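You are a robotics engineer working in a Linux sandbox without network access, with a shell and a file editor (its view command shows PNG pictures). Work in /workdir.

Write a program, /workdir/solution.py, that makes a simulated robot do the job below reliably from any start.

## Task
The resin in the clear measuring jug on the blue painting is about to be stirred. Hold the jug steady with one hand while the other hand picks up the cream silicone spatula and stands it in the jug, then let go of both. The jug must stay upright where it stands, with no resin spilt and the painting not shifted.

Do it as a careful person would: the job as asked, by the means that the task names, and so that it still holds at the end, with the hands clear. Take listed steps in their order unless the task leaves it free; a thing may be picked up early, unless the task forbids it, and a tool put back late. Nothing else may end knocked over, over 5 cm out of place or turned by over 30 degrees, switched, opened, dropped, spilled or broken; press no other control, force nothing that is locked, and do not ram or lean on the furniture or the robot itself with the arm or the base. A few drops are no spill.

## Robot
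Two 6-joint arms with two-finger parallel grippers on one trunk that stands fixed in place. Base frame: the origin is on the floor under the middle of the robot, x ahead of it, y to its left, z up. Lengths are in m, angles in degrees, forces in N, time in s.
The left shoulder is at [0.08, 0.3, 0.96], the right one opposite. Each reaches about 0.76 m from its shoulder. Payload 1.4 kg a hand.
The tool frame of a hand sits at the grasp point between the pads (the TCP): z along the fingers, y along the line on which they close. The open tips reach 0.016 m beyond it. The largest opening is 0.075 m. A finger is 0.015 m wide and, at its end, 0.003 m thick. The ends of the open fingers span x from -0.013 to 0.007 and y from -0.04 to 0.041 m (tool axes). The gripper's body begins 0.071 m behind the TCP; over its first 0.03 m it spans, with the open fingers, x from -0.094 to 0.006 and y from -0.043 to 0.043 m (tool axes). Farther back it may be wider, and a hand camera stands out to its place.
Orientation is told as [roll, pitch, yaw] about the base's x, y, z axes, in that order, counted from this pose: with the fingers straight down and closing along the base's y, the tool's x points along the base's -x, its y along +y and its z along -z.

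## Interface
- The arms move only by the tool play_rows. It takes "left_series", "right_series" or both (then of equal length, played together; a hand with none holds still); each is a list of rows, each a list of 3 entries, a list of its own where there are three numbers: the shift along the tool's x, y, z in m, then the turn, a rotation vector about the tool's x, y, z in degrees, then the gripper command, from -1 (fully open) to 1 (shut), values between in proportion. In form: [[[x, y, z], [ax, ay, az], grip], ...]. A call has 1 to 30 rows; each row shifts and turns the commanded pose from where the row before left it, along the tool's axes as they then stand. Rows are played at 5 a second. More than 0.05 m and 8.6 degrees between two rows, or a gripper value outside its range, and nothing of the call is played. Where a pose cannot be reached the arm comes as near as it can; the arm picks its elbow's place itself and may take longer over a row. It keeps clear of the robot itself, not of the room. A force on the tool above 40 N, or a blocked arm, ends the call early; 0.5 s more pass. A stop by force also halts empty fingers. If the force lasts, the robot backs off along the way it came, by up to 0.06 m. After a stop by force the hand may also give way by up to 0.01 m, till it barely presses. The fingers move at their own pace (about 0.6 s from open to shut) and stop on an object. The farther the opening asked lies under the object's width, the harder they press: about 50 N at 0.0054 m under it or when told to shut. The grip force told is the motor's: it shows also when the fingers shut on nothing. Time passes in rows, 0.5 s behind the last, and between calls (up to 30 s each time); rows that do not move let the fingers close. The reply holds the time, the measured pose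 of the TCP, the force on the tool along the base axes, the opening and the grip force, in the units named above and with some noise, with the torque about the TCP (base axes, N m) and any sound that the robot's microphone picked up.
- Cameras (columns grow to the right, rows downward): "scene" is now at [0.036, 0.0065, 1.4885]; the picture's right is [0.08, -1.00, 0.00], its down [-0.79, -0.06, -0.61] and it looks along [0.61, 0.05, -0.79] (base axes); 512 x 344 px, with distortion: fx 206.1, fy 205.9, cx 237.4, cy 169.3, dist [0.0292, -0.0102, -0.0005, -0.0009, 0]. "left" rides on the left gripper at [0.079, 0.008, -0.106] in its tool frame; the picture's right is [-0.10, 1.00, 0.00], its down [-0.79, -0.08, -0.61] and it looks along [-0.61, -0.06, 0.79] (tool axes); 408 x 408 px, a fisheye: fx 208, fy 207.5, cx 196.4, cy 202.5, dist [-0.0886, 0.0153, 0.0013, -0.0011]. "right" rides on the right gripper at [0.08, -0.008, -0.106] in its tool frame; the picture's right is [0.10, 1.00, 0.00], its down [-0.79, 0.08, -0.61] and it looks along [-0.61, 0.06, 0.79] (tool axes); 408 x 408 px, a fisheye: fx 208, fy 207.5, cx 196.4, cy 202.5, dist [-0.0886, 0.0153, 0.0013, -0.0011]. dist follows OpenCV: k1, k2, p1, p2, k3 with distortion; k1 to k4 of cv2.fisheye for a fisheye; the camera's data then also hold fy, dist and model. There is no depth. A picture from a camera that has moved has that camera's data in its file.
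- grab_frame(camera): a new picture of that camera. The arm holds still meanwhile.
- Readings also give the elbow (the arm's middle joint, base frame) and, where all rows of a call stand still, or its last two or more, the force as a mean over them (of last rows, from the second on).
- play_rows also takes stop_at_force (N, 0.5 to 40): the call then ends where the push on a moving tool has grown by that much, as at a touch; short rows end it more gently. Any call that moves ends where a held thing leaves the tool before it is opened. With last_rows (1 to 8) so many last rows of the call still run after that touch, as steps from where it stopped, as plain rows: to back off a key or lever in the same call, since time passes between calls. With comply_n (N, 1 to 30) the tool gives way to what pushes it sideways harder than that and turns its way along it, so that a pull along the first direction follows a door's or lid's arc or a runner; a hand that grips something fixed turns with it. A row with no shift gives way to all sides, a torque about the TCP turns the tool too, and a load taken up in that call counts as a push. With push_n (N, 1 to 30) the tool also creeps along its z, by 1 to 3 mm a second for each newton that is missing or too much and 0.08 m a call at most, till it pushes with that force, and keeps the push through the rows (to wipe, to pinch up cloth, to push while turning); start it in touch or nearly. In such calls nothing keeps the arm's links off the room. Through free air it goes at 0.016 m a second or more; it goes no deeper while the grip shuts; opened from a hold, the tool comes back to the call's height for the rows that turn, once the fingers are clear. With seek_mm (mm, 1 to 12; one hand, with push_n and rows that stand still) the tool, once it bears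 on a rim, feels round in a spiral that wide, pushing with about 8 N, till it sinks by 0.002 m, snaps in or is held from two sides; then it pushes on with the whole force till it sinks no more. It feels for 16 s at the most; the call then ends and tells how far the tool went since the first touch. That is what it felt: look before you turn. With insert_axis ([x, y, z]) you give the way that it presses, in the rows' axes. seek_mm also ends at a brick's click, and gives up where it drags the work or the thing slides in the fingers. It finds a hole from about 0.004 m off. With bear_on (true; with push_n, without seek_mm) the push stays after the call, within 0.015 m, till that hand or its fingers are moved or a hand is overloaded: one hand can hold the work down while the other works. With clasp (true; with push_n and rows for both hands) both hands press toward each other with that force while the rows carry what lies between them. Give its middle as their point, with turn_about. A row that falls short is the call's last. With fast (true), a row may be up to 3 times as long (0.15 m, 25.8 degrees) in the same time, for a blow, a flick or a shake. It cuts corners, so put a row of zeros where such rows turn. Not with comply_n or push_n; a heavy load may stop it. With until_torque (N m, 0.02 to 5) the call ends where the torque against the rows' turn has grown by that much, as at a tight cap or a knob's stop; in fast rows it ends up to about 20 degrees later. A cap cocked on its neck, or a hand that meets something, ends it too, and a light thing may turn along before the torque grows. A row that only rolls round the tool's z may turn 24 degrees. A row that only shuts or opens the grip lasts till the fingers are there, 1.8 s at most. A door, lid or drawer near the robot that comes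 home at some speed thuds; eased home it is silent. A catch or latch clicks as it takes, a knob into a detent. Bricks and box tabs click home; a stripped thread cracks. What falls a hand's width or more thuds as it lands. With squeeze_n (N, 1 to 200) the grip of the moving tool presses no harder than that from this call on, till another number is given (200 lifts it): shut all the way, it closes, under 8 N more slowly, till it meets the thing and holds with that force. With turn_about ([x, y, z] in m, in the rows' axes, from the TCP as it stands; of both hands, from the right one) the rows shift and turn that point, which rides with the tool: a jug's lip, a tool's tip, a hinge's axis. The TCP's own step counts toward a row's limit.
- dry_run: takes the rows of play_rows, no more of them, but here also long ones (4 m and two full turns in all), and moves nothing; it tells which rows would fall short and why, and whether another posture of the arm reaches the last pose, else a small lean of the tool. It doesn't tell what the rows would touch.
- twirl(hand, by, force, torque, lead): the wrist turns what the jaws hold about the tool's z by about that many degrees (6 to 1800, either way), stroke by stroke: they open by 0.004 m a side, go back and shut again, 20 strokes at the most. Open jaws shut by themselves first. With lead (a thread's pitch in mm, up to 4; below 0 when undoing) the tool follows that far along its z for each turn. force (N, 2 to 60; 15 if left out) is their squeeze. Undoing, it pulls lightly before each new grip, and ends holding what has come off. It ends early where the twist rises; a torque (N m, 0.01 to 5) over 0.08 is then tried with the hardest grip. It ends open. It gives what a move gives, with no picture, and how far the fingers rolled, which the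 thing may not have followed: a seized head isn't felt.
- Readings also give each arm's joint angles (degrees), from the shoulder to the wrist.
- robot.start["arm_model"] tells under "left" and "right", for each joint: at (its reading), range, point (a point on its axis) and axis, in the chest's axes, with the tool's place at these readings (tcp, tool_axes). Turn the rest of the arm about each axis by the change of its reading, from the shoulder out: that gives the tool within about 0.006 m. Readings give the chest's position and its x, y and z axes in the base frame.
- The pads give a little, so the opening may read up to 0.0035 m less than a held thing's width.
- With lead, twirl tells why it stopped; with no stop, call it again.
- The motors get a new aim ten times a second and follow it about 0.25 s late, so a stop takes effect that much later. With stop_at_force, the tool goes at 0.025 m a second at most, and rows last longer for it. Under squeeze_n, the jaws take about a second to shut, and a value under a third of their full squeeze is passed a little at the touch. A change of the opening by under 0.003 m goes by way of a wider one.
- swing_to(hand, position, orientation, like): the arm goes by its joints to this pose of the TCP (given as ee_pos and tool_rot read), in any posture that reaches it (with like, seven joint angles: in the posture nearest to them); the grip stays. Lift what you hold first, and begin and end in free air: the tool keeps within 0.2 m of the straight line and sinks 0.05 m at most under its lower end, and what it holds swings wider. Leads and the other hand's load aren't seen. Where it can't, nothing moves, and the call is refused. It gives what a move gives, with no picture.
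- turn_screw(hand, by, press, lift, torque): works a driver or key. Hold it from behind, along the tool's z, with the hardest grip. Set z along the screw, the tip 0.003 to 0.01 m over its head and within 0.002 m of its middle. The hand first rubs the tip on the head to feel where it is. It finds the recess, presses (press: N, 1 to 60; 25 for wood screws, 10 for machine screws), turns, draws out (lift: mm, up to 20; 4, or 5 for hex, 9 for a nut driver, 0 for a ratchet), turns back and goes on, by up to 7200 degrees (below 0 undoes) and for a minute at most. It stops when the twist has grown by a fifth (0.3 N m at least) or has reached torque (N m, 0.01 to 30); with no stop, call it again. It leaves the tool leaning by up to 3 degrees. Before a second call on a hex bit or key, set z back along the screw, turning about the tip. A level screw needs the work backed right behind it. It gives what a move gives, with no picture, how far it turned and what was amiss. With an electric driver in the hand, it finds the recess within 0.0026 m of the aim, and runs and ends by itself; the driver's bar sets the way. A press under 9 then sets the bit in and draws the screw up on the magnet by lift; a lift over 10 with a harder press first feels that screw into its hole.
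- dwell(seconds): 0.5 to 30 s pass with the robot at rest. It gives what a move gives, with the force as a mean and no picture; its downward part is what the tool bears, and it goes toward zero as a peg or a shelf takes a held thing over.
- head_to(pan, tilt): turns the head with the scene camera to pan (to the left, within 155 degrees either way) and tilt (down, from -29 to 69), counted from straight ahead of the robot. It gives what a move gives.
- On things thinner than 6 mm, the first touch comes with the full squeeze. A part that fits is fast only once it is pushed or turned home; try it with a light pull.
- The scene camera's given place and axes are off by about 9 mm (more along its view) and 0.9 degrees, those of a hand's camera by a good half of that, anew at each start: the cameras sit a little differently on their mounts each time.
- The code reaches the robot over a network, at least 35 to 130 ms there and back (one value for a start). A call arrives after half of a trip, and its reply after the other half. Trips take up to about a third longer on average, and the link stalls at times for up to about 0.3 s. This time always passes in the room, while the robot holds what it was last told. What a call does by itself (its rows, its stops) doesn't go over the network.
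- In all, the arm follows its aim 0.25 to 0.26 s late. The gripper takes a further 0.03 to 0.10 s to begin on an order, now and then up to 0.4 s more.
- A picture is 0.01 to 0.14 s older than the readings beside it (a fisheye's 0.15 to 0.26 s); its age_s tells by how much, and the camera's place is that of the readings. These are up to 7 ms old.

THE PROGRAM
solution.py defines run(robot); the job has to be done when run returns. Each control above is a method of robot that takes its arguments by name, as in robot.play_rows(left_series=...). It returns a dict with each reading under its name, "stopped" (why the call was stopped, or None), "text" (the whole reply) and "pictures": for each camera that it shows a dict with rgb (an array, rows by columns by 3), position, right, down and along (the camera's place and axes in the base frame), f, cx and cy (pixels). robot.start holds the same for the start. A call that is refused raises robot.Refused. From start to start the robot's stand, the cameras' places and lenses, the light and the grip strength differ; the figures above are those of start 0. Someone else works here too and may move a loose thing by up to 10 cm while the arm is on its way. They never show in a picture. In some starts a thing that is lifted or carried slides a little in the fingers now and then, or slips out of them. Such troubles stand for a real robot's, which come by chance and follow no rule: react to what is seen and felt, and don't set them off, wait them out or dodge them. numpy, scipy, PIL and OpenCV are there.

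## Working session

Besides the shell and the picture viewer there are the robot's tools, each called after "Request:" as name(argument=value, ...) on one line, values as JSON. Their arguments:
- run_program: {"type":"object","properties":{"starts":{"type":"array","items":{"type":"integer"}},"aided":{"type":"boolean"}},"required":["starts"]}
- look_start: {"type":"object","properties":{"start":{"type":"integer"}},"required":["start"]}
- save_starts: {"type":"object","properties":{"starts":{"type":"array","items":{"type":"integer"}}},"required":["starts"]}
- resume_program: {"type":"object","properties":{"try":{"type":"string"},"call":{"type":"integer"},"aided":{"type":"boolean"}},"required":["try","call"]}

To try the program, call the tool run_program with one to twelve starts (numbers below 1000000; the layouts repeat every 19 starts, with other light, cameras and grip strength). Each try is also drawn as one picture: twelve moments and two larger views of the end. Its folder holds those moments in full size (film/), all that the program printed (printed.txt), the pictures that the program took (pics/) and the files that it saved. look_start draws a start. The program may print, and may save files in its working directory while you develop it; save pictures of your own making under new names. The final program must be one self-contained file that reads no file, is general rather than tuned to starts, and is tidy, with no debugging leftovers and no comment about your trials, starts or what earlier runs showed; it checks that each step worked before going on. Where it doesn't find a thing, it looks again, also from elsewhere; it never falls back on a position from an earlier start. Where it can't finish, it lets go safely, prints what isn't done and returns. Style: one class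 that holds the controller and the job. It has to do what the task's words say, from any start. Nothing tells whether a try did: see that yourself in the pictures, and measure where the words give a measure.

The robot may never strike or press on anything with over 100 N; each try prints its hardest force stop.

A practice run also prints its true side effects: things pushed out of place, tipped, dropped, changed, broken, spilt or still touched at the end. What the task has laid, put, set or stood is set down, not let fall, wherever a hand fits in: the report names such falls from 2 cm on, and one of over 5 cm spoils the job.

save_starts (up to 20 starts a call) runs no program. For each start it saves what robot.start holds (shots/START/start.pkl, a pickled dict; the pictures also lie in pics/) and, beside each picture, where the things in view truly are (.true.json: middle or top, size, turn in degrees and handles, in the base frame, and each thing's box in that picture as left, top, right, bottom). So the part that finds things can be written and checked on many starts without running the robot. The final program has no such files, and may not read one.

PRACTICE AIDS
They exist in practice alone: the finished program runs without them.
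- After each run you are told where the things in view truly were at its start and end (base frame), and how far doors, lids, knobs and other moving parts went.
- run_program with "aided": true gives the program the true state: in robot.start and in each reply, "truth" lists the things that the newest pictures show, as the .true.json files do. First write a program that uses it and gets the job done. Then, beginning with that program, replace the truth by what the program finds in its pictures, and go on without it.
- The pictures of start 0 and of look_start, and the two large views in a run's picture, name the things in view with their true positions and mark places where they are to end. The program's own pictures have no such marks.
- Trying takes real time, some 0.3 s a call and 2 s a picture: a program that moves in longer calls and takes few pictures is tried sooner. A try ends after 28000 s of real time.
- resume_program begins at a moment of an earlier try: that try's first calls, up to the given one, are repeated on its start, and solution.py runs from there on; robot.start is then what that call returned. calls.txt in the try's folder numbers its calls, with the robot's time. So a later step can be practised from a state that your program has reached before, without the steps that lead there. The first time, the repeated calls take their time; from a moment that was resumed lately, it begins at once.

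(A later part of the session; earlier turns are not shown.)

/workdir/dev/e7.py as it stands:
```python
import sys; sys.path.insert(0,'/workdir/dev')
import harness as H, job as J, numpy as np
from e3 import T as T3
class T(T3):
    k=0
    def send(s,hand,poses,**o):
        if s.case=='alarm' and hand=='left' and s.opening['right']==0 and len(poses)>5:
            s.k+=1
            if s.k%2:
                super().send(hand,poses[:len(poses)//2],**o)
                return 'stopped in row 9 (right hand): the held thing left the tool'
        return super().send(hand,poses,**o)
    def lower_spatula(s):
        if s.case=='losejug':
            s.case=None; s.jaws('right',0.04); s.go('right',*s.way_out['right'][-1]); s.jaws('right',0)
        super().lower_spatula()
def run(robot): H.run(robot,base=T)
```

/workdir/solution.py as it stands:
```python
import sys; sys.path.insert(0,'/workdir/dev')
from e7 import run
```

Request:
run_program(starts=[1,2,3], aided=true)

```text
start 1: the program ran to its end; ended at 97 s after 78 calls; force stops 0; side effects: none; picture: runs/024_start1/film.png
truly, at the start (base frame, m): measuring jug middle [0.641, -0.109, 1.009], turned -89.0 degrees; silicone spatula middle [0.568, 0.15, 0.942], turned -90.0 degrees; jug top [0.641, -0.126, 0.942], turned -89.0 degrees; stand cup middle [0.549, -0.323, 0.89], turned -70.0 degrees; notched spreader middle [0.571, -0.496, 0.861], turned -98.0 degrees; stand cup middle [0.552, 0.189, 0.89], turned -50.0 degrees; fourth drawer middle [0.638, -0.5, 0.719], slid to 0.0 (shut 0.0, open 0.36); pour painting middle [0.652, -0.046, 0.929], turned -88.0 degrees; stoneware spatula pot middle [0.63, 0.47, 0.923], turned -90.0 degrees; second drawer middle [0.64, 0.382,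 0.72], slid to 0.0 (shut 0.0, open 0.36); mixing cup middle [0.55, -0.65, 0.906], turned -90.0 degrees; third drawer middle [0.638, -0.038, 0.719], slid to 0.0 (shut 0.0, open 0.36); mixing cup middle [0.805, -0.427, 0.906], turned -90.0 degrees
truly, at the end (base frame, m): measuring jug middle [0.644, -0.106, 1.009], turned -93.0 degrees; silicone spatula middle [0.614, -0.109, 1.055], turned -37.0 degrees; jug top [0.643, -0.123, 0.942], turned -93.0 degrees; stand cup middle [0.552, 0.189, 0.89], turned -50.0 degrees; stand cup middle [0.549, -0.323, 0.89], turned -70.0 degrees; stoneware spatula pot middle [0.63, 0.47, 0.923], turned -90.0 degrees; notched spreader middle [0.571, -0.496, 0.861], turned -98.0 degrees
truly, parts that move: fourth drawer slides from 0 (shut) to 360 (open) mm: 0 at the start, 0 to 0 on the way, 0 at the end; second drawer slides from 0 (shut) to 360 (open) mm: 0 at the start, 0 to 0 on the way, 0 at the end; third drawer slides from 0 (shut) to 360 (open) mm: 0 at the start, 0 to 0 on the way, 0 at the end
case over2
Trying again: the blade is not seen in line with the jug's mouth.
Trying again: the spatula slipped out of the fingers.
Done: the spatula stands in the jug and both hands are clear.

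start 2: the program ran to its end; ended at 202 s after 153 calls; force stops 0; side effects: none; picture: runs/024_start2/film.png
truly, at the start (base frame, m): measuring jug middle [0.591, -0.109, 1.009], turned -89.0 degrees; silicone spatula middle [0.518, 0.15, 0.942], turned -90.0 degrees; jug top [0.591, -0.126, 0.942], turned -89.0 degrees; stand cup middle [0.499, -0.323, 0.89], turned -70.0 degrees; stand cup middle [0.502, 0.189, 0.89], turned -50.0 degrees; notched spreader middle [0.521, -0.496, 0.861], turned -98.0 degrees; stoneware spatula pot middle [0.58, 0.47, 0.923], turned -90.0 degrees; second drawer middle [0.59, 0.382, 0.72], slid to 0.0 (shut 0.0, open 0.36); fourth drawer middle [0.588, -0.5, 0.719], slid to 0.0 (shut 0.0, open 0.36); pour painting middle [0.602, -0.046, 0.929], turned -88.0 degrees; mixing cup middle [0.5, -0.65, 0.906], turned -90.0 degrees; third drawer middle [0.588, -0.038, 0.719], slid to 0.0 (shut 0.0, open 0.36); spirit level middle [0.65, 0.575, 0.886], turned 2.0 degrees
truly, at the end (base frame, m): measuring jug middle [0.596, -0.107, 1.009], turned -93.0 degrees; silicone spatula middle [0.562, -0.104, 1.059], turned -37.0 degrees; jug top [0.595, -0.125, 0.942], turned -93.0 degrees; stand cup middle [0.499, -0.323, 0.89], turned -70.0 degrees; stand cup middle [0.502, 0.19, 0.89], turned -50.0 degrees; stoneware spatula pot middle [0.58, 0.47, 0.923], turned -90.0 degrees; notched spreader middle [0.521, -0.496, 0.861], turned -98.0 degrees; pour painting middle [0.603, -0.045, 0.929], turned -89.0 degrees; mixing cup middle [0.5, -0.65, 0.906], turned -90.0 degrees
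truly, parts that move: second drawer slides from 0 (shut) to 360 (open) mm: 0 at the start, 0 to 0 on the way, 0 at the end; fourth drawer slides from 0 (shut) to 360 (open) mm: 0 at the start, 0 to 0 on the way, 0 at the end; third drawer slides from 0 (shut) to 360 (open) mm: 0 at the start, 0 to 0 on the way, 0 at the end
case losejug
Trying again: the jug is no longer held.
Done: the spatula stands in the jug and both hands are clear.

start 3: the program ran to its end; ended at 109 s after 93 calls; force stops 0; side effects: none; picture: runs/024_start3/film.png
truly, at the start (base frame, m): measuring jug middle [0.591, -0.059, 1.009], turned -89.0 degrees; silicone spatula middle [0.518, 0.2, 0.942], turned -90.0 degrees; jug top [0.591, -0.076, 0.942], turned -89.0 degrees; stand cup middle [0.499, -0.273, 0.89], turned -70.0 degrees; stand cup middle [0.502, 0.239, 0.89], turned -50.0 degrees; notched spreader middle [0.521, -0.446, 0.861], turned -98.0 degrees; stoneware spatula pot middle [0.58, 0.52, 0.923], turned -90.0 degrees; second drawer middle [0.59, 0.432, 0.72], slid to 0.0 (shut 0.0, open 0.36); mixing cup middle [0.5, -0.6, 0.906], turned -90.0 degrees; fourth drawer middle [0.588, -0.45, 0.719], slid to 0.0 (shut 0.0, open 0.36); pour painting middle [0.602, 0.004, 0.929], turned -88.0 degrees; third drawer middle [0.588, 0.012, 0.719], slid to 0.0 (shut 0.0, open 0.36)
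truly, at the end (base frame, m): measuring jug middle [0.594, -0.055, 1.009], turned -93.0 degrees; silicone spatula middle [0.56, -0.057, 1.058], turned -30.0 degrees; jug top [0.593, -0.073, 0.942], turned -93.0 degrees; stand cup middle [0.502, 0.24, 0.89], turned -50.0 degrees; stand cup middle [0.499, -0.273, 0.89], turned -70.0 degrees; notched spreader middle [0.521, -0.446, 0.861], turned -98.0 degrees; stoneware spatula pot middle [0.58, 0.52, 0.923], turned -90.0 degrees; mixing cup middle [0.5, -0.6, 0.906], turned -90.0 degrees; pour painting middle [0.603, 0.005, 0.929], turned -89.0 degrees
truly, parts that move: second drawer slides from 0 (shut) to 360 (open) mm: 0 at the start, 0 to 0 on the way, 0 at the end; fourth drawer slides from 0 (shut) to 360 (open) mm: 0 at the start, 0 to 0 on the way, 0 at the end; third drawer slides from 0 (shut) to 360 (open) mm: 0 at the start, 0 to 0 on the way, 0 at the end
case alarm
Done: the spatula stands in the jug and both hands are clear.
```

```bash
cd /workdir; cp dev/job.py solution.py; cp dev/job.py dev/job_v4.py; grep -nE "open\(|truth|pickle|sys\.|/workdir" solution.py; python -c "import solution; print('ok')"; rm -rf __pycache__
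```

```text
ok
```

Request:
run_program(starts=[8113,8114,8115,19003,28504,33333,44444,57013,95001,250250,640009,871234])

```text
start 8113: the program ran to its end; ended at 107 s after 87 calls; force stops 0; side effects: none; picture: runs/025_start8113/film.png
truly, at the start (base frame, m): measuring jug middle [0.591, -0.059, 1.009], turned -89.0 degrees; silicone spatula middle [0.518, 0.2, 0.942], turned -90.0 degrees; jug top [0.591, -0.076, 0.942], turned -89.0 degrees; stand cup middle [0.499, -0.273, 0.89], turned -70.0 degrees; stand cup middle [0.502, 0.239, 0.89], turned -50.0 degrees; notched spreader middle [0.521, -0.446, 0.861], turned -98.0 degrees; stoneware spatula pot middle [0.58, 0.52, 0.923], turned -90.0 degrees; second drawer middle [0.59, 0.432, 0.72], slid to 0.0 (shut 0.0, open 0.36); mixing cup middle [0.5, -0.6, 0.906], turned -90.0 degrees; fourth drawer middle [0.588, -0.45, 0.719], slid to 0.0 (shut 0.0, open 0.36); pour painting middle [0.602, 0.004, 0.929], turned -88.0 degrees; third drawer middle [0.588, 0.012, 0.719], slid to 0.0 (shut 0.0, open 0.36)
truly, at the end (base frame, m): measuring jug middle [0.59, -0.06, 1.009], turned -90.0 degrees; silicone spatula middle [0.564, -0.053, 1.058], turned -35.0 degrees; jug top [0.59, -0.078, 0.942], turned -90.0 degrees; stand cup middle [0.499, -0.273, 0.89], turned -70.0 degrees; stand cup middle [0.502, 0.239, 0.89], turned -50.0 degrees; notched spreader middle [0.521, -0.446, 0.861], turned -98.0 degrees; stoneware spatula pot middle [0.58, 0.52, 0.923], turned -90.0 degrees; mixing cup middle [0.5, -0.6, 0.906], turned -90.0 degrees; pour painting middle [0.602, 0.003, 0.929], turned -88.0 degrees
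truly, parts that move: second drawer slides from 0 (shut) to 360 (open) mm: 0 at the start, 0 to 0 on the way, 0 at the end; fourth drawer slides from 0 (shut) to 360 (open) mm: 0 at the start, 0 to 0 on the way, 0 at the end; third drawer slides from 0 (shut) to 360 (open) mm: 0 at the start, 0 to 0 on the way, 0 at the end
Done: the spatula stands in the jug and both hands are clear.

start 8114: the program ran to its end; ended at 102 s after 87 calls; force stops 0; side effects: none; picture: runs/025_start8114/film.png
truly, at the start (base frame, m): measuring jug middle [0.641, -0.109, 1.009], turned -89.0 degrees; silicone spatula middle [0.568, 0.15, 0.942], turned -90.0 degrees; jug top [0.641, -0.126, 0.942], turned -89.0 degrees; stand cup middle [0.549, -0.323, 0.89], turned -70.0 degrees; notched spreader middle [0.571, -0.496, 0.861], turned -98.0 degrees; stand cup middle [0.552, 0.189, 0.89], turned -50.0 degrees; fourth drawer middle [0.638, -0.5, 0.719], slid to 0.0 (shut 0.0, open 0.36); stoneware spatula pot middle [0.63, 0.47, 0.923], turned -90.0 degrees; pour painting middle [0.652, -0.046, 0.929], turned -88.0 degrees; second drawer middle [0.64, 0.382, 0.72], slid to 0.0 (shut 0.0, open 0.36); mixing cup middle [0.55, -0.65, 0.906], turned -90.0 degrees; third drawer middle [0.638, -0.038, 0.719], slid to 0.0 (shut 0.0, open 0.36); mixing cup middle [0.805, -0.427, 0.906], turned -90.0 degrees
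truly, at the end (base frame, m): measuring jug middle [0.639, -0.111, 1.009], turned -88.0 degrees; silicone spatula middle [0.611, -0.101, 1.06], turned -41.0 degrees; jug top [0.64, -0.129, 0.942], turned -88.0 degrees; stand cup middle [0.549, -0.323, 0.89], turned -70.0 degrees; stand cup middle [0.552, 0.189, 0.89], turned -50.0 degrees; stoneware spatula pot middle [0.63, 0.47, 0.923], turned -90.0 degrees; notched spreader middle [0.571, -0.496, 0.861], turned -98.0 degrees
truly, parts that move: fourth drawer slides from 0 (shut) to 360 (open) mm: 0 at the start, 0 to 0 on the way, 0 at the end; second drawer slides from 0 (shut) to 360 (open) mm: 0 at the start, 0 to 0 on the way, 0 at the end; third drawer slides from 0 (shut) to 360 (open) mm: 0 at the start, 0 to 0 on the way, 0 at the end
Done: the spatula stands in the jug and both hands are clear.

start 8115: the program ran to its end; ended at 97 s after 83 calls; force stops 0; side effects: none; picture: runs/025_start8115/film.png
truly, at the start (base frame, m): measuring jug middle [0.591, -0.109, 1.009], turned -89.0 degrees; silicone spatula middle [0.518, 0.15, 0.942], turned -90.0 degrees; jug top [0.591, -0.126, 0.942], turned -89.0 degrees; stand cup middle [0.499, -0.323, 0.89], turned -70.0 degrees; stand cup middle [0.502, 0.189, 0.89], turned -50.0 degrees; notched spreader middle [0.521, -0.496, 0.861], turned -98.0 degrees; stoneware spatula pot middle [0.58, 0.47, 0.923], turned -90.0 degrees; second drawer middle [0.59, 0.382, 0.72], slid to 0.0 (shut 0.0, open 0.36); fourth drawer middle [0.588, -0.5, 0.719], slid to 0.0 (shut 0.0, open 0.36); pour painting middle [0.602, -0.046, 0.929], turned -88.0 degrees; mixing cup middle [0.5, -0.65, 0.906], turned -90.0 degrees; third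 drawer middle [0.588, -0.038, 0.719], slid to 0.0 (shut 0.0, open 0.36); spirit level middle [0.65, 0.575, 0.886], turned 2.0 degrees
truly, at the end (base frame, m): measuring jug middle [0.592, -0.109, 1.009], turned -91.0 degrees; silicone spatula middle [0.562, -0.101, 1.06], turned -35.0 degrees; jug top [0.592, -0.126, 0.942], turned -91.0 degrees; stand cup middle [0.499, -0.323, 0.89], turned -70.0 degrees; stand cup middle [0.502, 0.189, 0.89], turned -50.0 degrees; stoneware spatula pot middle [0.58, 0.47, 0.923], turned -90.0 degrees; notched spreader middle [0.521, -0.496, 0.861], turned -98.0 degrees; pour painting middle [0.602, -0.046, 0.929], turned -89.0 degrees; mixing cup middle [0.5, -0.65, 0.906], turned -90.0 degrees
truly, parts that move: second drawer slides from 0 (shut) to 360 (open) mm: 0 at the start, 0 to 0 on the way, 0 at the end; fourth drawer slides from 0 (shut) to 360 (open) mm: 0 at the start, 0 to 0 on the way, 0 at the end; third drawer slides from 0 (shut) to 360 (open) mm: 0 at the start, 0 to 0 on the way, 0 at the end
Done: the spatula stands in the jug and both hands are clear.

start 19003: the program ran to its end; ended at 100 s after 84 calls; force stops 0; side effects: none; picture: runs/025_start19003/film.png
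truly, at the start (base frame, m): measuring jug middle [0.591, -0.059, 1.009], turned -89.0 degrees; silicone spatula middle [0.518, 0.2, 0.942], turned -90.0 degrees; jug top [0.591, -0.076, 0.942], turned -89.0 degrees; stand cup middle [0.499, -0.273, 0.89], turned -70.0 degrees; stand cup middle [0.502, 0.239, 0.89], turned -50.0 degrees; notched spreader middle [0.521, -0.446, 0.861], turned -98.0 degrees; stoneware spatula pot middle [0.58, 0.52, 0.923], turned -90.0 degrees; second drawer middle [0.59, 0.432, 0.72], slid to 0.0 (shut 0.0, open 0.36); mixing cup middle [0.5, -0.6, 0.906], turned -90.0 degrees; fourth drawer middle [0.588, -0.45, 0.719], slid to 0.0 (shut 0.0, open 0.36); pour painting middle [0.602, 0.004, 0.929], turned -88.0 degrees; third drawer middle [0.588, 0.012, 0.719], slid to 0.0 (shut 0.0, open 0.36)
truly, at the end (base frame, m): measuring jug middle [0.594, -0.057, 1.009], turned -92.0 degrees; silicone spatula middle [0.558, -0.056, 1.06], turned -35.0 degrees; jug top [0.593, -0.075, 0.942], turned -92.0 degrees; stand cup middle [0.502, 0.239, 0.89], turned -50.0 degrees; stand cup middle [0.499, -0.273, 0.89], turned -70.0 degrees; notched spreader middle [0.521, -0.446, 0.861], turned -98.0 degrees; stoneware spatula pot middle [0.58, 0.52, 0.923], turned -90.0 degrees; mixing cup middle [0.5, -0.6, 0.906], turned -90.0 degrees; pour painting middle [0.603, 0.004, 0.929], turned -89.0 degrees
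truly, parts that move: second drawer slides from 0 (shut) to 360 (open) mm: 0 at the start, 0 to 0 on the way, 0 at the end; fourth drawer slides from 0 (shut) to 360 (open) mm: 0 at the start, 0 to 0 on the way, 0 at the end; third drawer slides from 0 (shut) to 360 (open) mm: 0 at the start, 0 to 0 on the way, 0 at the end
Done: the spatula stands in the jug and both hands are clear.

start 28504: the program ran to its end; ended at 106 s after 84 calls; force stops 0; side effects: none; picture: runs/025_start28504/film.png
truly, at the start (base frame, m): measuring jug middle [0.641, -0.109, 1.009], turned -89.0 degrees; silicone spatula middle [0.568, 0.15, 0.942], turned -90.0 degrees; jug top [0.641, -0.126, 0.942], turned -89.0 degrees; stand cup middle [0.549, -0.323, 0.89], turned -70.0 degrees; notched spreader middle [0.571, -0.496, 0.861], turned -98.0 degrees; stand cup middle [0.552, 0.189, 0.89], turned -50.0 degrees; fourth drawer middle [0.638, -0.5, 0.719], slid to 0.0 (shut 0.0, open 0.36); pour painting middle [0.652, -0.046, 0.929], turned -88.0 degrees; stoneware spatula pot middle [0.63, 0.47, 0.923], turned -90.0 degrees; second drawer middle [0.64, 0.382, 0.72], slid to 0.0 (shut 0.0, open 0.36); mixing cup middle [0.55, -0.65, 0.906], turned -90.0 degrees; third drawer middle [0.638, -0.038, 0.719], slid to 0.0 (shut 0.0, open 0.36); mixing cup middle [0.805, -0.427, 0.906], turned -90.0 degrees
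truly, at the end (base frame, m): measuring jug middle [0.638, -0.111, 1.009], turned -85.0 degrees; silicone spatula middle [0.608, -0.103, 1.06], turned -35.0 degrees; jug top [0.639, -0.129, 0.942], turned -85.0 degrees; stand cup middle [0.549, -0.323, 0.89], turned -70.0 degrees; stand cup middle [0.552, 0.189, 0.89], turned -50.0 degrees; stoneware spatula pot middle [0.63, 0.47, 0.923], turned -90.0 degrees; notched spreader middle [0.571, -0.496, 0.861], turned -98.0 degrees; pour painting middle [0.653, -0.046, 0.929], turned -89.0 degrees
truly, parts that move: fourth drawer slides from 0 (shut) to 360 (open) mm: 0 at the start, 0 to 0 on the way, 0 at the end; second drawer slides from 0 (shut) to 360 (open) mm: 0 at the start, 0 to 0 on the way, 0 at the end; third drawer slides from 0 (shut) to 360 (open) mm: 0 at the start, 0 to 0 on the way, 0 at the end
Done: the spatula stands in the jug and both hands are clear.

start 33333: the program ran to its end; ended at 101 s after 82 calls; force stops 0; side effects: none; picture: runs/025_start33333/film.png
truly, at the start (base frame, m): measuring jug middle [0.641, -0.109, 1.009], turned -89.0 degrees; silicone spatula middle [0.568, 0.15, 0.942], turned -90.0 degrees; jug top [0.641, -0.126, 0.942], turned -89.0 degrees; stand cup middle [0.549, -0.323, 0.89], turned -70.0 degrees; notched spreader middle [0.571, -0.496, 0.861], turned -98.0 degrees; stand cup middle [0.552, 0.189, 0.89], turned -50.0 degrees; fourth drawer middle [0.638, -0.5, 0.719], slid to 0.0 (shut 0.0, open 0.36); stoneware spatula pot middle [0.63, 0.47, 0.923], turned -90.0 degrees; pour painting middle [0.652, -0.046, 0.929], turned -88.0 degrees; mixing cup middle [0.55, -0.65, 0.906], turned -90.0 degrees; second drawer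 middle [0.64, 0.382, 0.72], slid to 0.0 (shut 0.0, open 0.36); third drawer middle [0.638, -0.038, 0.719], slid to 0.0 (shut 0.0, open 0.36); mixing cup middle [0.805, -0.427, 0.906], turned -90.0 degrees; mixing cup middle [0.77, -0.55, 0.906], turned -90.0 degrees
truly, at the end (base frame, m): measuring jug middle [0.639, -0.11, 1.009], turned -89.0 degrees; silicone spatula middle [0.611, -0.101, 1.059], turned -32.0 degrees; jug top [0.64, -0.127, 0.942], turned -89.0 degrees; stand cup middle [0.549, -0.323, 0.89], turned -70.0 degrees; stand cup middle [0.552, 0.19, 0.89], turned -50.0 degrees; stoneware spatula pot middle [0.63, 0.47, 0.923], turned -90.0 degrees; notched spreader middle [0.571, -0.496, 0.861], turned -98.0 degrees; pour painting middle [0.652, -0.046, 0.929], turned -89.0 degrees
truly, parts that move: fourth drawer slides from 0 (shut) to 360 (open) mm: 0 at the start, 0 to 0 on the way, 0 at the end; second drawer slides from 0 (shut) to 360 (open) mm: 0 at the start, 0 to 0 on the way, 0 at the end; third drawer slides from 0 (shut) to 360 (open) mm: 0 at the start, 0 to 0 on the way, 0 at the end
Done: the spatula stands in the jug and both hands are clear.

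start 44444: the program ran to its end; ended at 99 s after 82 calls; force stops 0; side effects: none; picture: runs/025_start44444/film.png
truly, at the start (base frame, m): measuring jug middle [0.591, -0.059, 1.009], turned -89.0 degrees; silicone spatula middle [0.518, 0.2, 0.942], turned -90.0 degrees; jug top [0.591, -0.076, 0.942], turned -89.0 degrees; stand cup middle [0.499, -0.273, 0.89], turned -70.0 degrees; stand cup middle [0.502, 0.239, 0.89], turned -50.0 degrees; notched spreader middle [0.521, -0.446, 0.861], turned -98.0 degrees; stoneware spatula pot middle [0.58, 0.52, 0.923], turned -90.0 degrees; second drawer middle [0.59, 0.432, 0.72], slid to 0.0 (shut 0.0, open 0.36); mixing cup middle [0.5, -0.6, 0.906], turned -90.0 degrees; fourth drawer middle [0.588, -0.45, 0.719], slid to 0.0 (shut 0.0, open 0.36); pour painting middle [0.602, 0.004, 0.929], turned -88.0 degrees; third drawer middle [0.588, 0.012, 0.719], slid to 0.0 (shut 0.0, open 0.36)
truly, at the end (base frame, m): measuring jug middle [0.592, -0.058, 1.009], turned -90.0 degrees; silicone spatula middle [0.564, -0.052, 1.058], turned -33.0 degrees; jug top [0.592, -0.076, 0.942], turned -90.0 degrees; stand cup middle [0.502, 0.24, 0.89], turned -50.0 degrees; stand cup middle [0.499, -0.273, 0.89], turned -70.0 degrees; notched spreader middle [0.521, -0.446, 0.861], turned -98.0 degrees; stoneware spatula pot middle [0.58, 0.52, 0.923], turned -90.0 degrees; mixing cup middle [0.5, -0.6, 0.906], turned -90.0 degrees; pour painting middle [0.603, 0.005, 0.929], turned -89.0 degrees
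truly, parts that move: second drawer slides from 0 (shut) to 360 (open) mm: 0 at the start, 0 to 0 on the way, 0 at the end; fourth drawer slides from 0 (shut) to 360 (open) mm: 0 at the start, 0 to 0 on the way, 0 at the end; third drawer slides from 0 (shut) to 360 (open) mm: 0 at the start, 0 to 0 on the way, 0 at the end
Done: the spatula stands in the jug and both hands are clear.

start 57013: the program ran to its end; ended at 97 s after 84 calls; force stops 0; side effects: none; picture: runs/025_start57013/film.png
truly, at the start (base frame, m): measuring jug middle [0.591, -0.109, 1.009], turned -89.0 degrees; silicone spatula middle [0.518, 0.15, 0.942], turned -90.0 degrees; jug top [0.591, -0.126, 0.942], turned -89.0 degrees; stand cup middle [0.499, -0.323, 0.89], turned -70.0 degrees; stand cup middle [0.502, 0.189, 0.89], turned -50.0 degrees; notched spreader middle [0.521, -0.496, 0.861], turned -98.0 degrees; stoneware spatula pot middle [0.58, 0.47, 0.923], turned -90.0 degrees; second drawer middle [0.59, 0.382, 0.72], slid to 0.0 (shut 0.0, open 0.36); fourth drawer middle [0.588, -0.5, 0.719], slid to 0.0 (shut 0.0, open 0.36); pour painting middle [0.602, -0.046, 0.929], turned -88.0 degrees; mixing cup middle [0.5, -0.65, 0.906], turned -90.0 degrees; third drawer middle [0.588, -0.038, 0.719], slid to 0.0 (shut 0.0, open 0.36); spirit level middle [0.65, 0.575, 0.886], turned 2.0 degrees
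truly, at the end (base frame, m): measuring jug middle [0.592, -0.109, 1.009], turned -91.0 degrees; silicone spatula middle [0.561, -0.104, 1.059], turned -39.0 degrees; jug top [0.592, -0.127, 0.942], turned -91.0 degrees; stand cup middle [0.499, -0.323, 0.89], turned -70.0 degrees; stand cup middle [0.502, 0.189, 0.89], turned -50.0 degrees; notched spreader middle [0.521, -0.496, 0.861], turned -98.0 degrees; stoneware spatula pot middle [0.58, 0.47, 0.923], turned -90.0 degrees; pour painting middle [0.603, -0.046, 0.929], turned -89.0 degrees; mixing cup middle [0.5, -0.65, 0.906], turned -90.0 degrees
truly, parts that move: second drawer slides from 0 (shut) to 360 (open) mm: 0 at the start, 0 to 0 on the way, 0 at the end; fourth drawer slides from 0 (shut) to 360 (open) mm: 0 at the start, 0 to 0 on the way, 0 at the end; third drawer slides from 0 (shut) to 360 (open) mm: 0 at the start, 0 to 0 on the way, 0 at the end
Done: the spatula stands in the jug and both hands are clear.

start 95001: the program ran to its end; ended at 98 s after 83 calls; force stops 0; side effects: none; picture: runs/025_start95001/film.png
truly, at the start (base frame, m): measuring jug middle [0.641, -0.109, 1.009], turned -89.0 degrees; silicone spatula middle [0.568, 0.15, 0.942], turned -90.0 degrees; jug top [0.641, -0.126, 0.942], turned -89.0 degrees; stand cup middle [0.549, -0.323, 0.89], turned -70.0 degrees; notched spreader middle [0.571, -0.496, 0.861], turned -98.0 degrees; stand cup middle [0.552, 0.189, 0.89], turned -50.0 degrees; fourth drawer middle [0.638, -0.5, 0.719], slid to 0.0 (shut 0.0, open 0.36); stoneware spatula pot middle [0.63, 0.47, 0.923], turned -90.0 degrees; pour painting middle [0.652, -0.046, 0.929], turned -88.0 degrees; second drawer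 middle [0.64, 0.382, 0.72], slid to 0.0 (shut 0.0, open 0.36); mixing cup middle [0.55, -0.65, 0.906], turned -90.0 degrees; third drawer middle [0.638, -0.038, 0.719], slid to 0.0 (shut 0.0, open 0.36); mixing cup middle [0.805, -0.427, 0.906], turned -90.0 degrees
truly, at the end (base frame, m): measuring jug middle [0.639, -0.11, 1.009], turned -87.0 degrees; silicone spatula middle [0.611, -0.101, 1.059], turned -37.0 degrees; jug top [0.64, -0.127, 0.942], turned -87.0 degrees; stand cup middle [0.549, -0.323, 0.89], turned -70.0 degrees; stand cup middle [0.552, 0.189, 0.89], turned -50.0 degrees; stoneware spatula pot middle [0.63, 0.47, 0.923], turned -90.0 degrees; notched spreader middle [0.571, -0.496, 0.861], turned -98.0 degrees
truly, parts that move: fourth drawer slides from 0 (shut) to 360 (open) mm: 0 at the start, 0 to 0 on the way, 0 at the end; second drawer slides from 0 (shut) to 360 (open) mm: 0 at the start, 0 to 0 on the way, 0 at the end; third drawer slides from 0 (shut) to 360 (open) mm: 0 at the start, 0 to 0 on the way, 0 at the end
Done: the spatula stands in the jug and both hands are clear.

start 250250: the program ran to its end; ended at 109 s after 90 calls; force stops 0; side effects: none; picture: runs/025_start250250/film.png
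truly, at the start (base frame, m): measuring jug middle [0.641, -0.109, 1.009], turned -89.0 degrees; silicone spatula middle [0.568, 0.15, 0.942], turned -90.0 degrees; jug top [0.641, -0.126, 0.942], turned -89.0 degrees; stand cup middle [0.549, -0.323, 0.89], turned -70.0 degrees; notched spreader middle [0.571, -0.496, 0.861], turned -98.0 degrees; stand cup middle [0.552, 0.189, 0.89], turned -50.0 degrees; fourth drawer middle [0.638, -0.5, 0.719], slid to 0.0 (shut 0.0, open 0.36); pour painting middle [0.652, -0.046, 0.929], turned -88.0 degrees; stoneware spatula pot middle [0.63, 0.47, 0.923], turned -90.0 degrees; second drawer middle [0.64, 0.382, 0.72], slid to 0.0 (shut 0.0, open 0.36); mixing cup middle [0.55, -0.65, 0.906], turned -90.0 degrees; third drawer middle [0.638, -0.038, 0.719], slid to 0.0 (shut 0.0, open 0.36); mixing cup middle [0.805, -0.427, 0.906], turned -90.0 degrees
truly, at the end (base frame, m): measuring jug middle [0.634, -0.111, 1.009], turned -84.0 degrees; silicone spatula middle [0.61, -0.1, 1.06], turned -41.0 degrees; jug top [0.636, -0.129, 0.942], turned -84.0 degrees; stand cup middle [0.549, -0.323, 0.89], turned -70.0 degrees; stand cup middle [0.552, 0.189, 0.89], turned -50.0 degrees; stoneware spatula pot middle [0.63, 0.47, 0.923], turned -90.0 degrees; notched spreader middle [0.571, -0.496, 0.861], turned -98.0 degrees
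truly, parts that move: fourth drawer slides from 0 (shut) to 360 (open) mm: 0 at the start, 0 to 0 on the way, 0 at the end; second drawer slides from 0 (shut) to 360 (open) mm: 0 at the start, 0 to 0 on the way, 0 at the end; third drawer slides from 0 (shut) to 360 (open) mm: 0 at the start, 0 to 0 on the way, 0 at the end
Done: the spatula stands in the jug and both hands are clear.

start 640009: the program ran to its end; ended at 101 s after 83 calls; force stops 0; side effects: none; picture: runs/025_start640009/film.png
truly, at the start (base frame, m): measuring jug middle [0.591, -0.109, 1.009], turned -89.0 degrees; silicone spatula middle [0.518, 0.15, 0.942], turned -90.0 degrees; jug top [0.591, -0.126, 0.942], turned -89.0 degrees; stand cup middle [0.499, -0.323, 0.89], turned -70.0 degrees; stand cup middle [0.502, 0.189, 0.89], turned -50.0 degrees; notched spreader middle [0.521, -0.496, 0.861], turned -98.0 degrees; stoneware spatula pot middle [0.58, 0.47, 0.923], turned -90.0 degrees; second drawer middle [0.59, 0.382, 0.72], slid to 0.0 (shut 0.0, open 0.36); fourth drawer middle [0.588, -0.5, 0.719], slid to 0.0 (shut 0.0, open 0.36); pour painting middle [0.602, -0.046, 0.929], turned -88.0 degrees; mixing cup middle [0.5, -0.65, 0.906], turned -90.0 degrees; third drawer middle [0.588, -0.038, 0.719], slid to 0.0 (shut 0.0, open 0.36); spirit level middle [0.65, 0.575, 0.886], turned 2.0 degrees
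truly, at the end (base frame, m): measuring jug middle [0.596, -0.103, 1.009], turned -94.0 degrees; silicone spatula middle [0.564, -0.104, 1.057], turned -39.0 degrees; jug top [0.595, -0.121, 0.942], turned -94.0 degrees; stand cup middle [0.5, -0.323, 0.89], turned -70.0 degrees; stand cup middle [0.502, 0.189, 0.89], turned -50.0 degrees; notched spreader middle [0.521, -0.496, 0.861], turned -98.0 degrees; stoneware spatula pot middle [0.58, 0.47, 0.923], turned -90.0 degrees; pour painting middle [0.604, -0.045, 0.929], turned -88.0 degrees; mixing cup middle [0.5, -0.65, 0.906], turned -90.0 degrees
truly, parts that move: second drawer slides from 0 (shut) to 360 (open) mm: 0 at the start, 0 to 0 on the way, 0 at the end; fourth drawer slides from 0 (shut) to 360 (open) mm: 0 at the start, 0 to 0 on the way, 0 at the end; third drawer slides from 0 (shut) to 360 (open) mm: 0 at the start, 0 to 0 on the way, 0 at the end
Done: the spatula stands in the jug and both hands are clear.

start 871234: the program ran to its end; ended at 101 s after 84 calls; force stops 0; side effects: none; picture: runs/025_start871234/film.png
truly, at the start (base frame, m): measuring jug middle [0.591, -0.109, 1.009], turned -89.0 degrees; silicone spatula middle [0.518, 0.15, 0.942], turned -90.0 degrees; jug top [0.591, -0.126, 0.942], turned -89.0 degrees; stand cup middle [0.499, -0.323, 0.89], turned -70.0 degrees; stand cup middle [0.502, 0.189, 0.89], turned -50.0 degrees; notched spreader middle [0.521, -0.496, 0.861], turned -98.0 degrees; stoneware spatula pot middle [0.58, 0.47, 0.923], turned -90.0 degrees; second drawer middle [0.59, 0.382, 0.72], slid to 0.0 (shut 0.0, open 0.36); fourth drawer middle [0.588, -0.5, 0.719], slid to 0.0 (shut 0.0, open 0.36); pour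 painting middle [0.602, -0.046, 0.929], turned -88.0 degrees; mixing cup middle [0.5, -0.65, 0.906], turned -90.0 degrees; third drawer middle [0.588, -0.038, 0.719], slid to 0.0 (shut 0.0, open 0.36); spirit level middle [0.65, 0.575, 0.886], turned 2.0 degrees
truly, at the end (base frame, m): measuring jug middle [0.592, -0.107, 1.009], turned -92.0 degrees; silicone spatula middle [0.559, -0.102, 1.06], turned -39.0 degrees; jug top [0.592, -0.125, 0.942], turned -92.0 degrees; stand cup middle [0.499, -0.323, 0.89], turned -70.0 degrees; stand cup middle [0.502, 0.19, 0.89], turned -50.0 degrees; notched spreader middle [0.521, -0.496, 0.861], turned -98.0 degrees; stoneware spatula pot middle [0.58, 0.47, 0.923], turned -90.0 degrees; pour painting middle [0.603, -0.045, 0.929], turned -89.0 degrees; mixing cup middle [0.5, -0.65, 0.906], turned -90.0 degrees
truly, parts that move: second drawer slides from 0 (shut) to 360 (open) mm: 0 at the start, 0 to 0 on the way, 0 at the end; fourth drawer slides from 0 (shut) to 360 (open) mm: 0 at the start, 0 to 0 on the way, 0 at the end; third drawer slides from 0 (shut) to 360 (open) mm: 0 at the start, 0 to 0 on the way, 0 at the end
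Done: the spatula stands in the jug and both hands are clear.
```

```bash
cd /workdir; cmp solution.py runs/025_start8113/solution.py && echo same; ls runs/025_start8113/film | tail -3; python - <<'E'
import cv2,glob,numpy as np
ims=[]
for d in sorted(glob.glob('runs/025_*')):
    f=sorted(glob.glob(d+'/pics/*_scene.png'))[-1]
    im=cv2.resize(cv2.imread(f)[110:250,170:360],None,fx=1.6,fy=1.6,interpolation=cv2.INTER_CUBIC); cv2.putText(im,d.split('start')[1],(3,16),0,.5,(0,0,255),2); ims.append(im)
cv2.imwrite('dev/a.png',np.vstack([np.hstack(ims[i:i+4]) for i in (0,4,8)]))
E
```

```text
same
09_89s.png
10_107s.png
11_107s.png
```

View /workdir/dev/a.png

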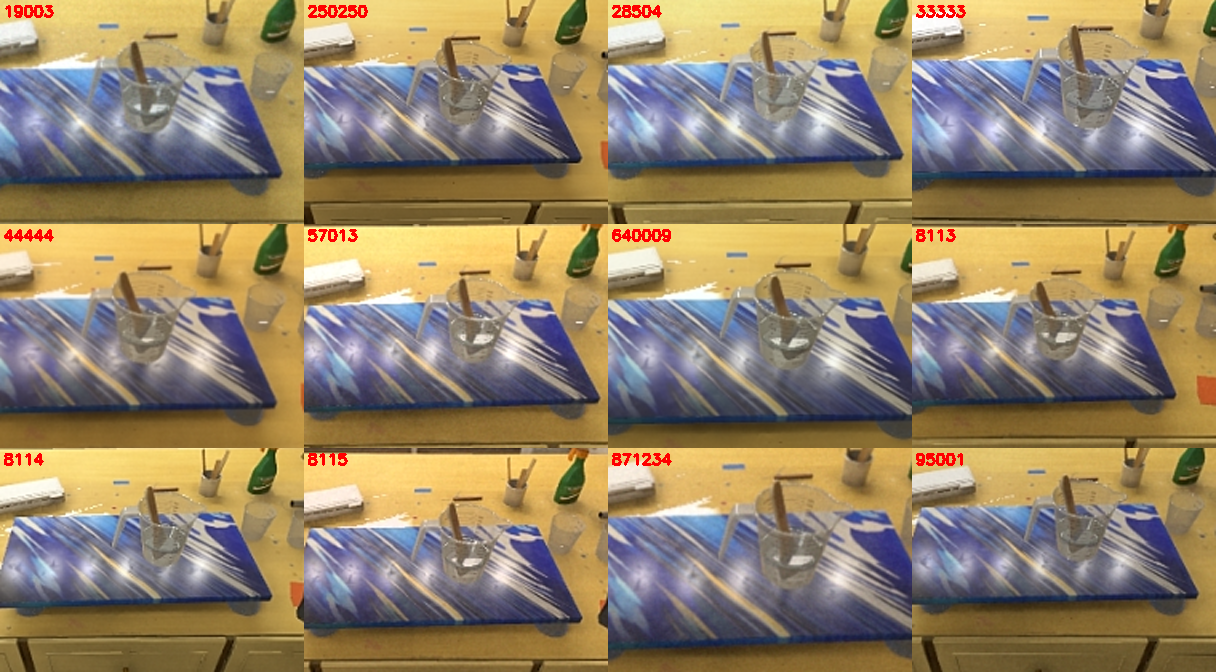

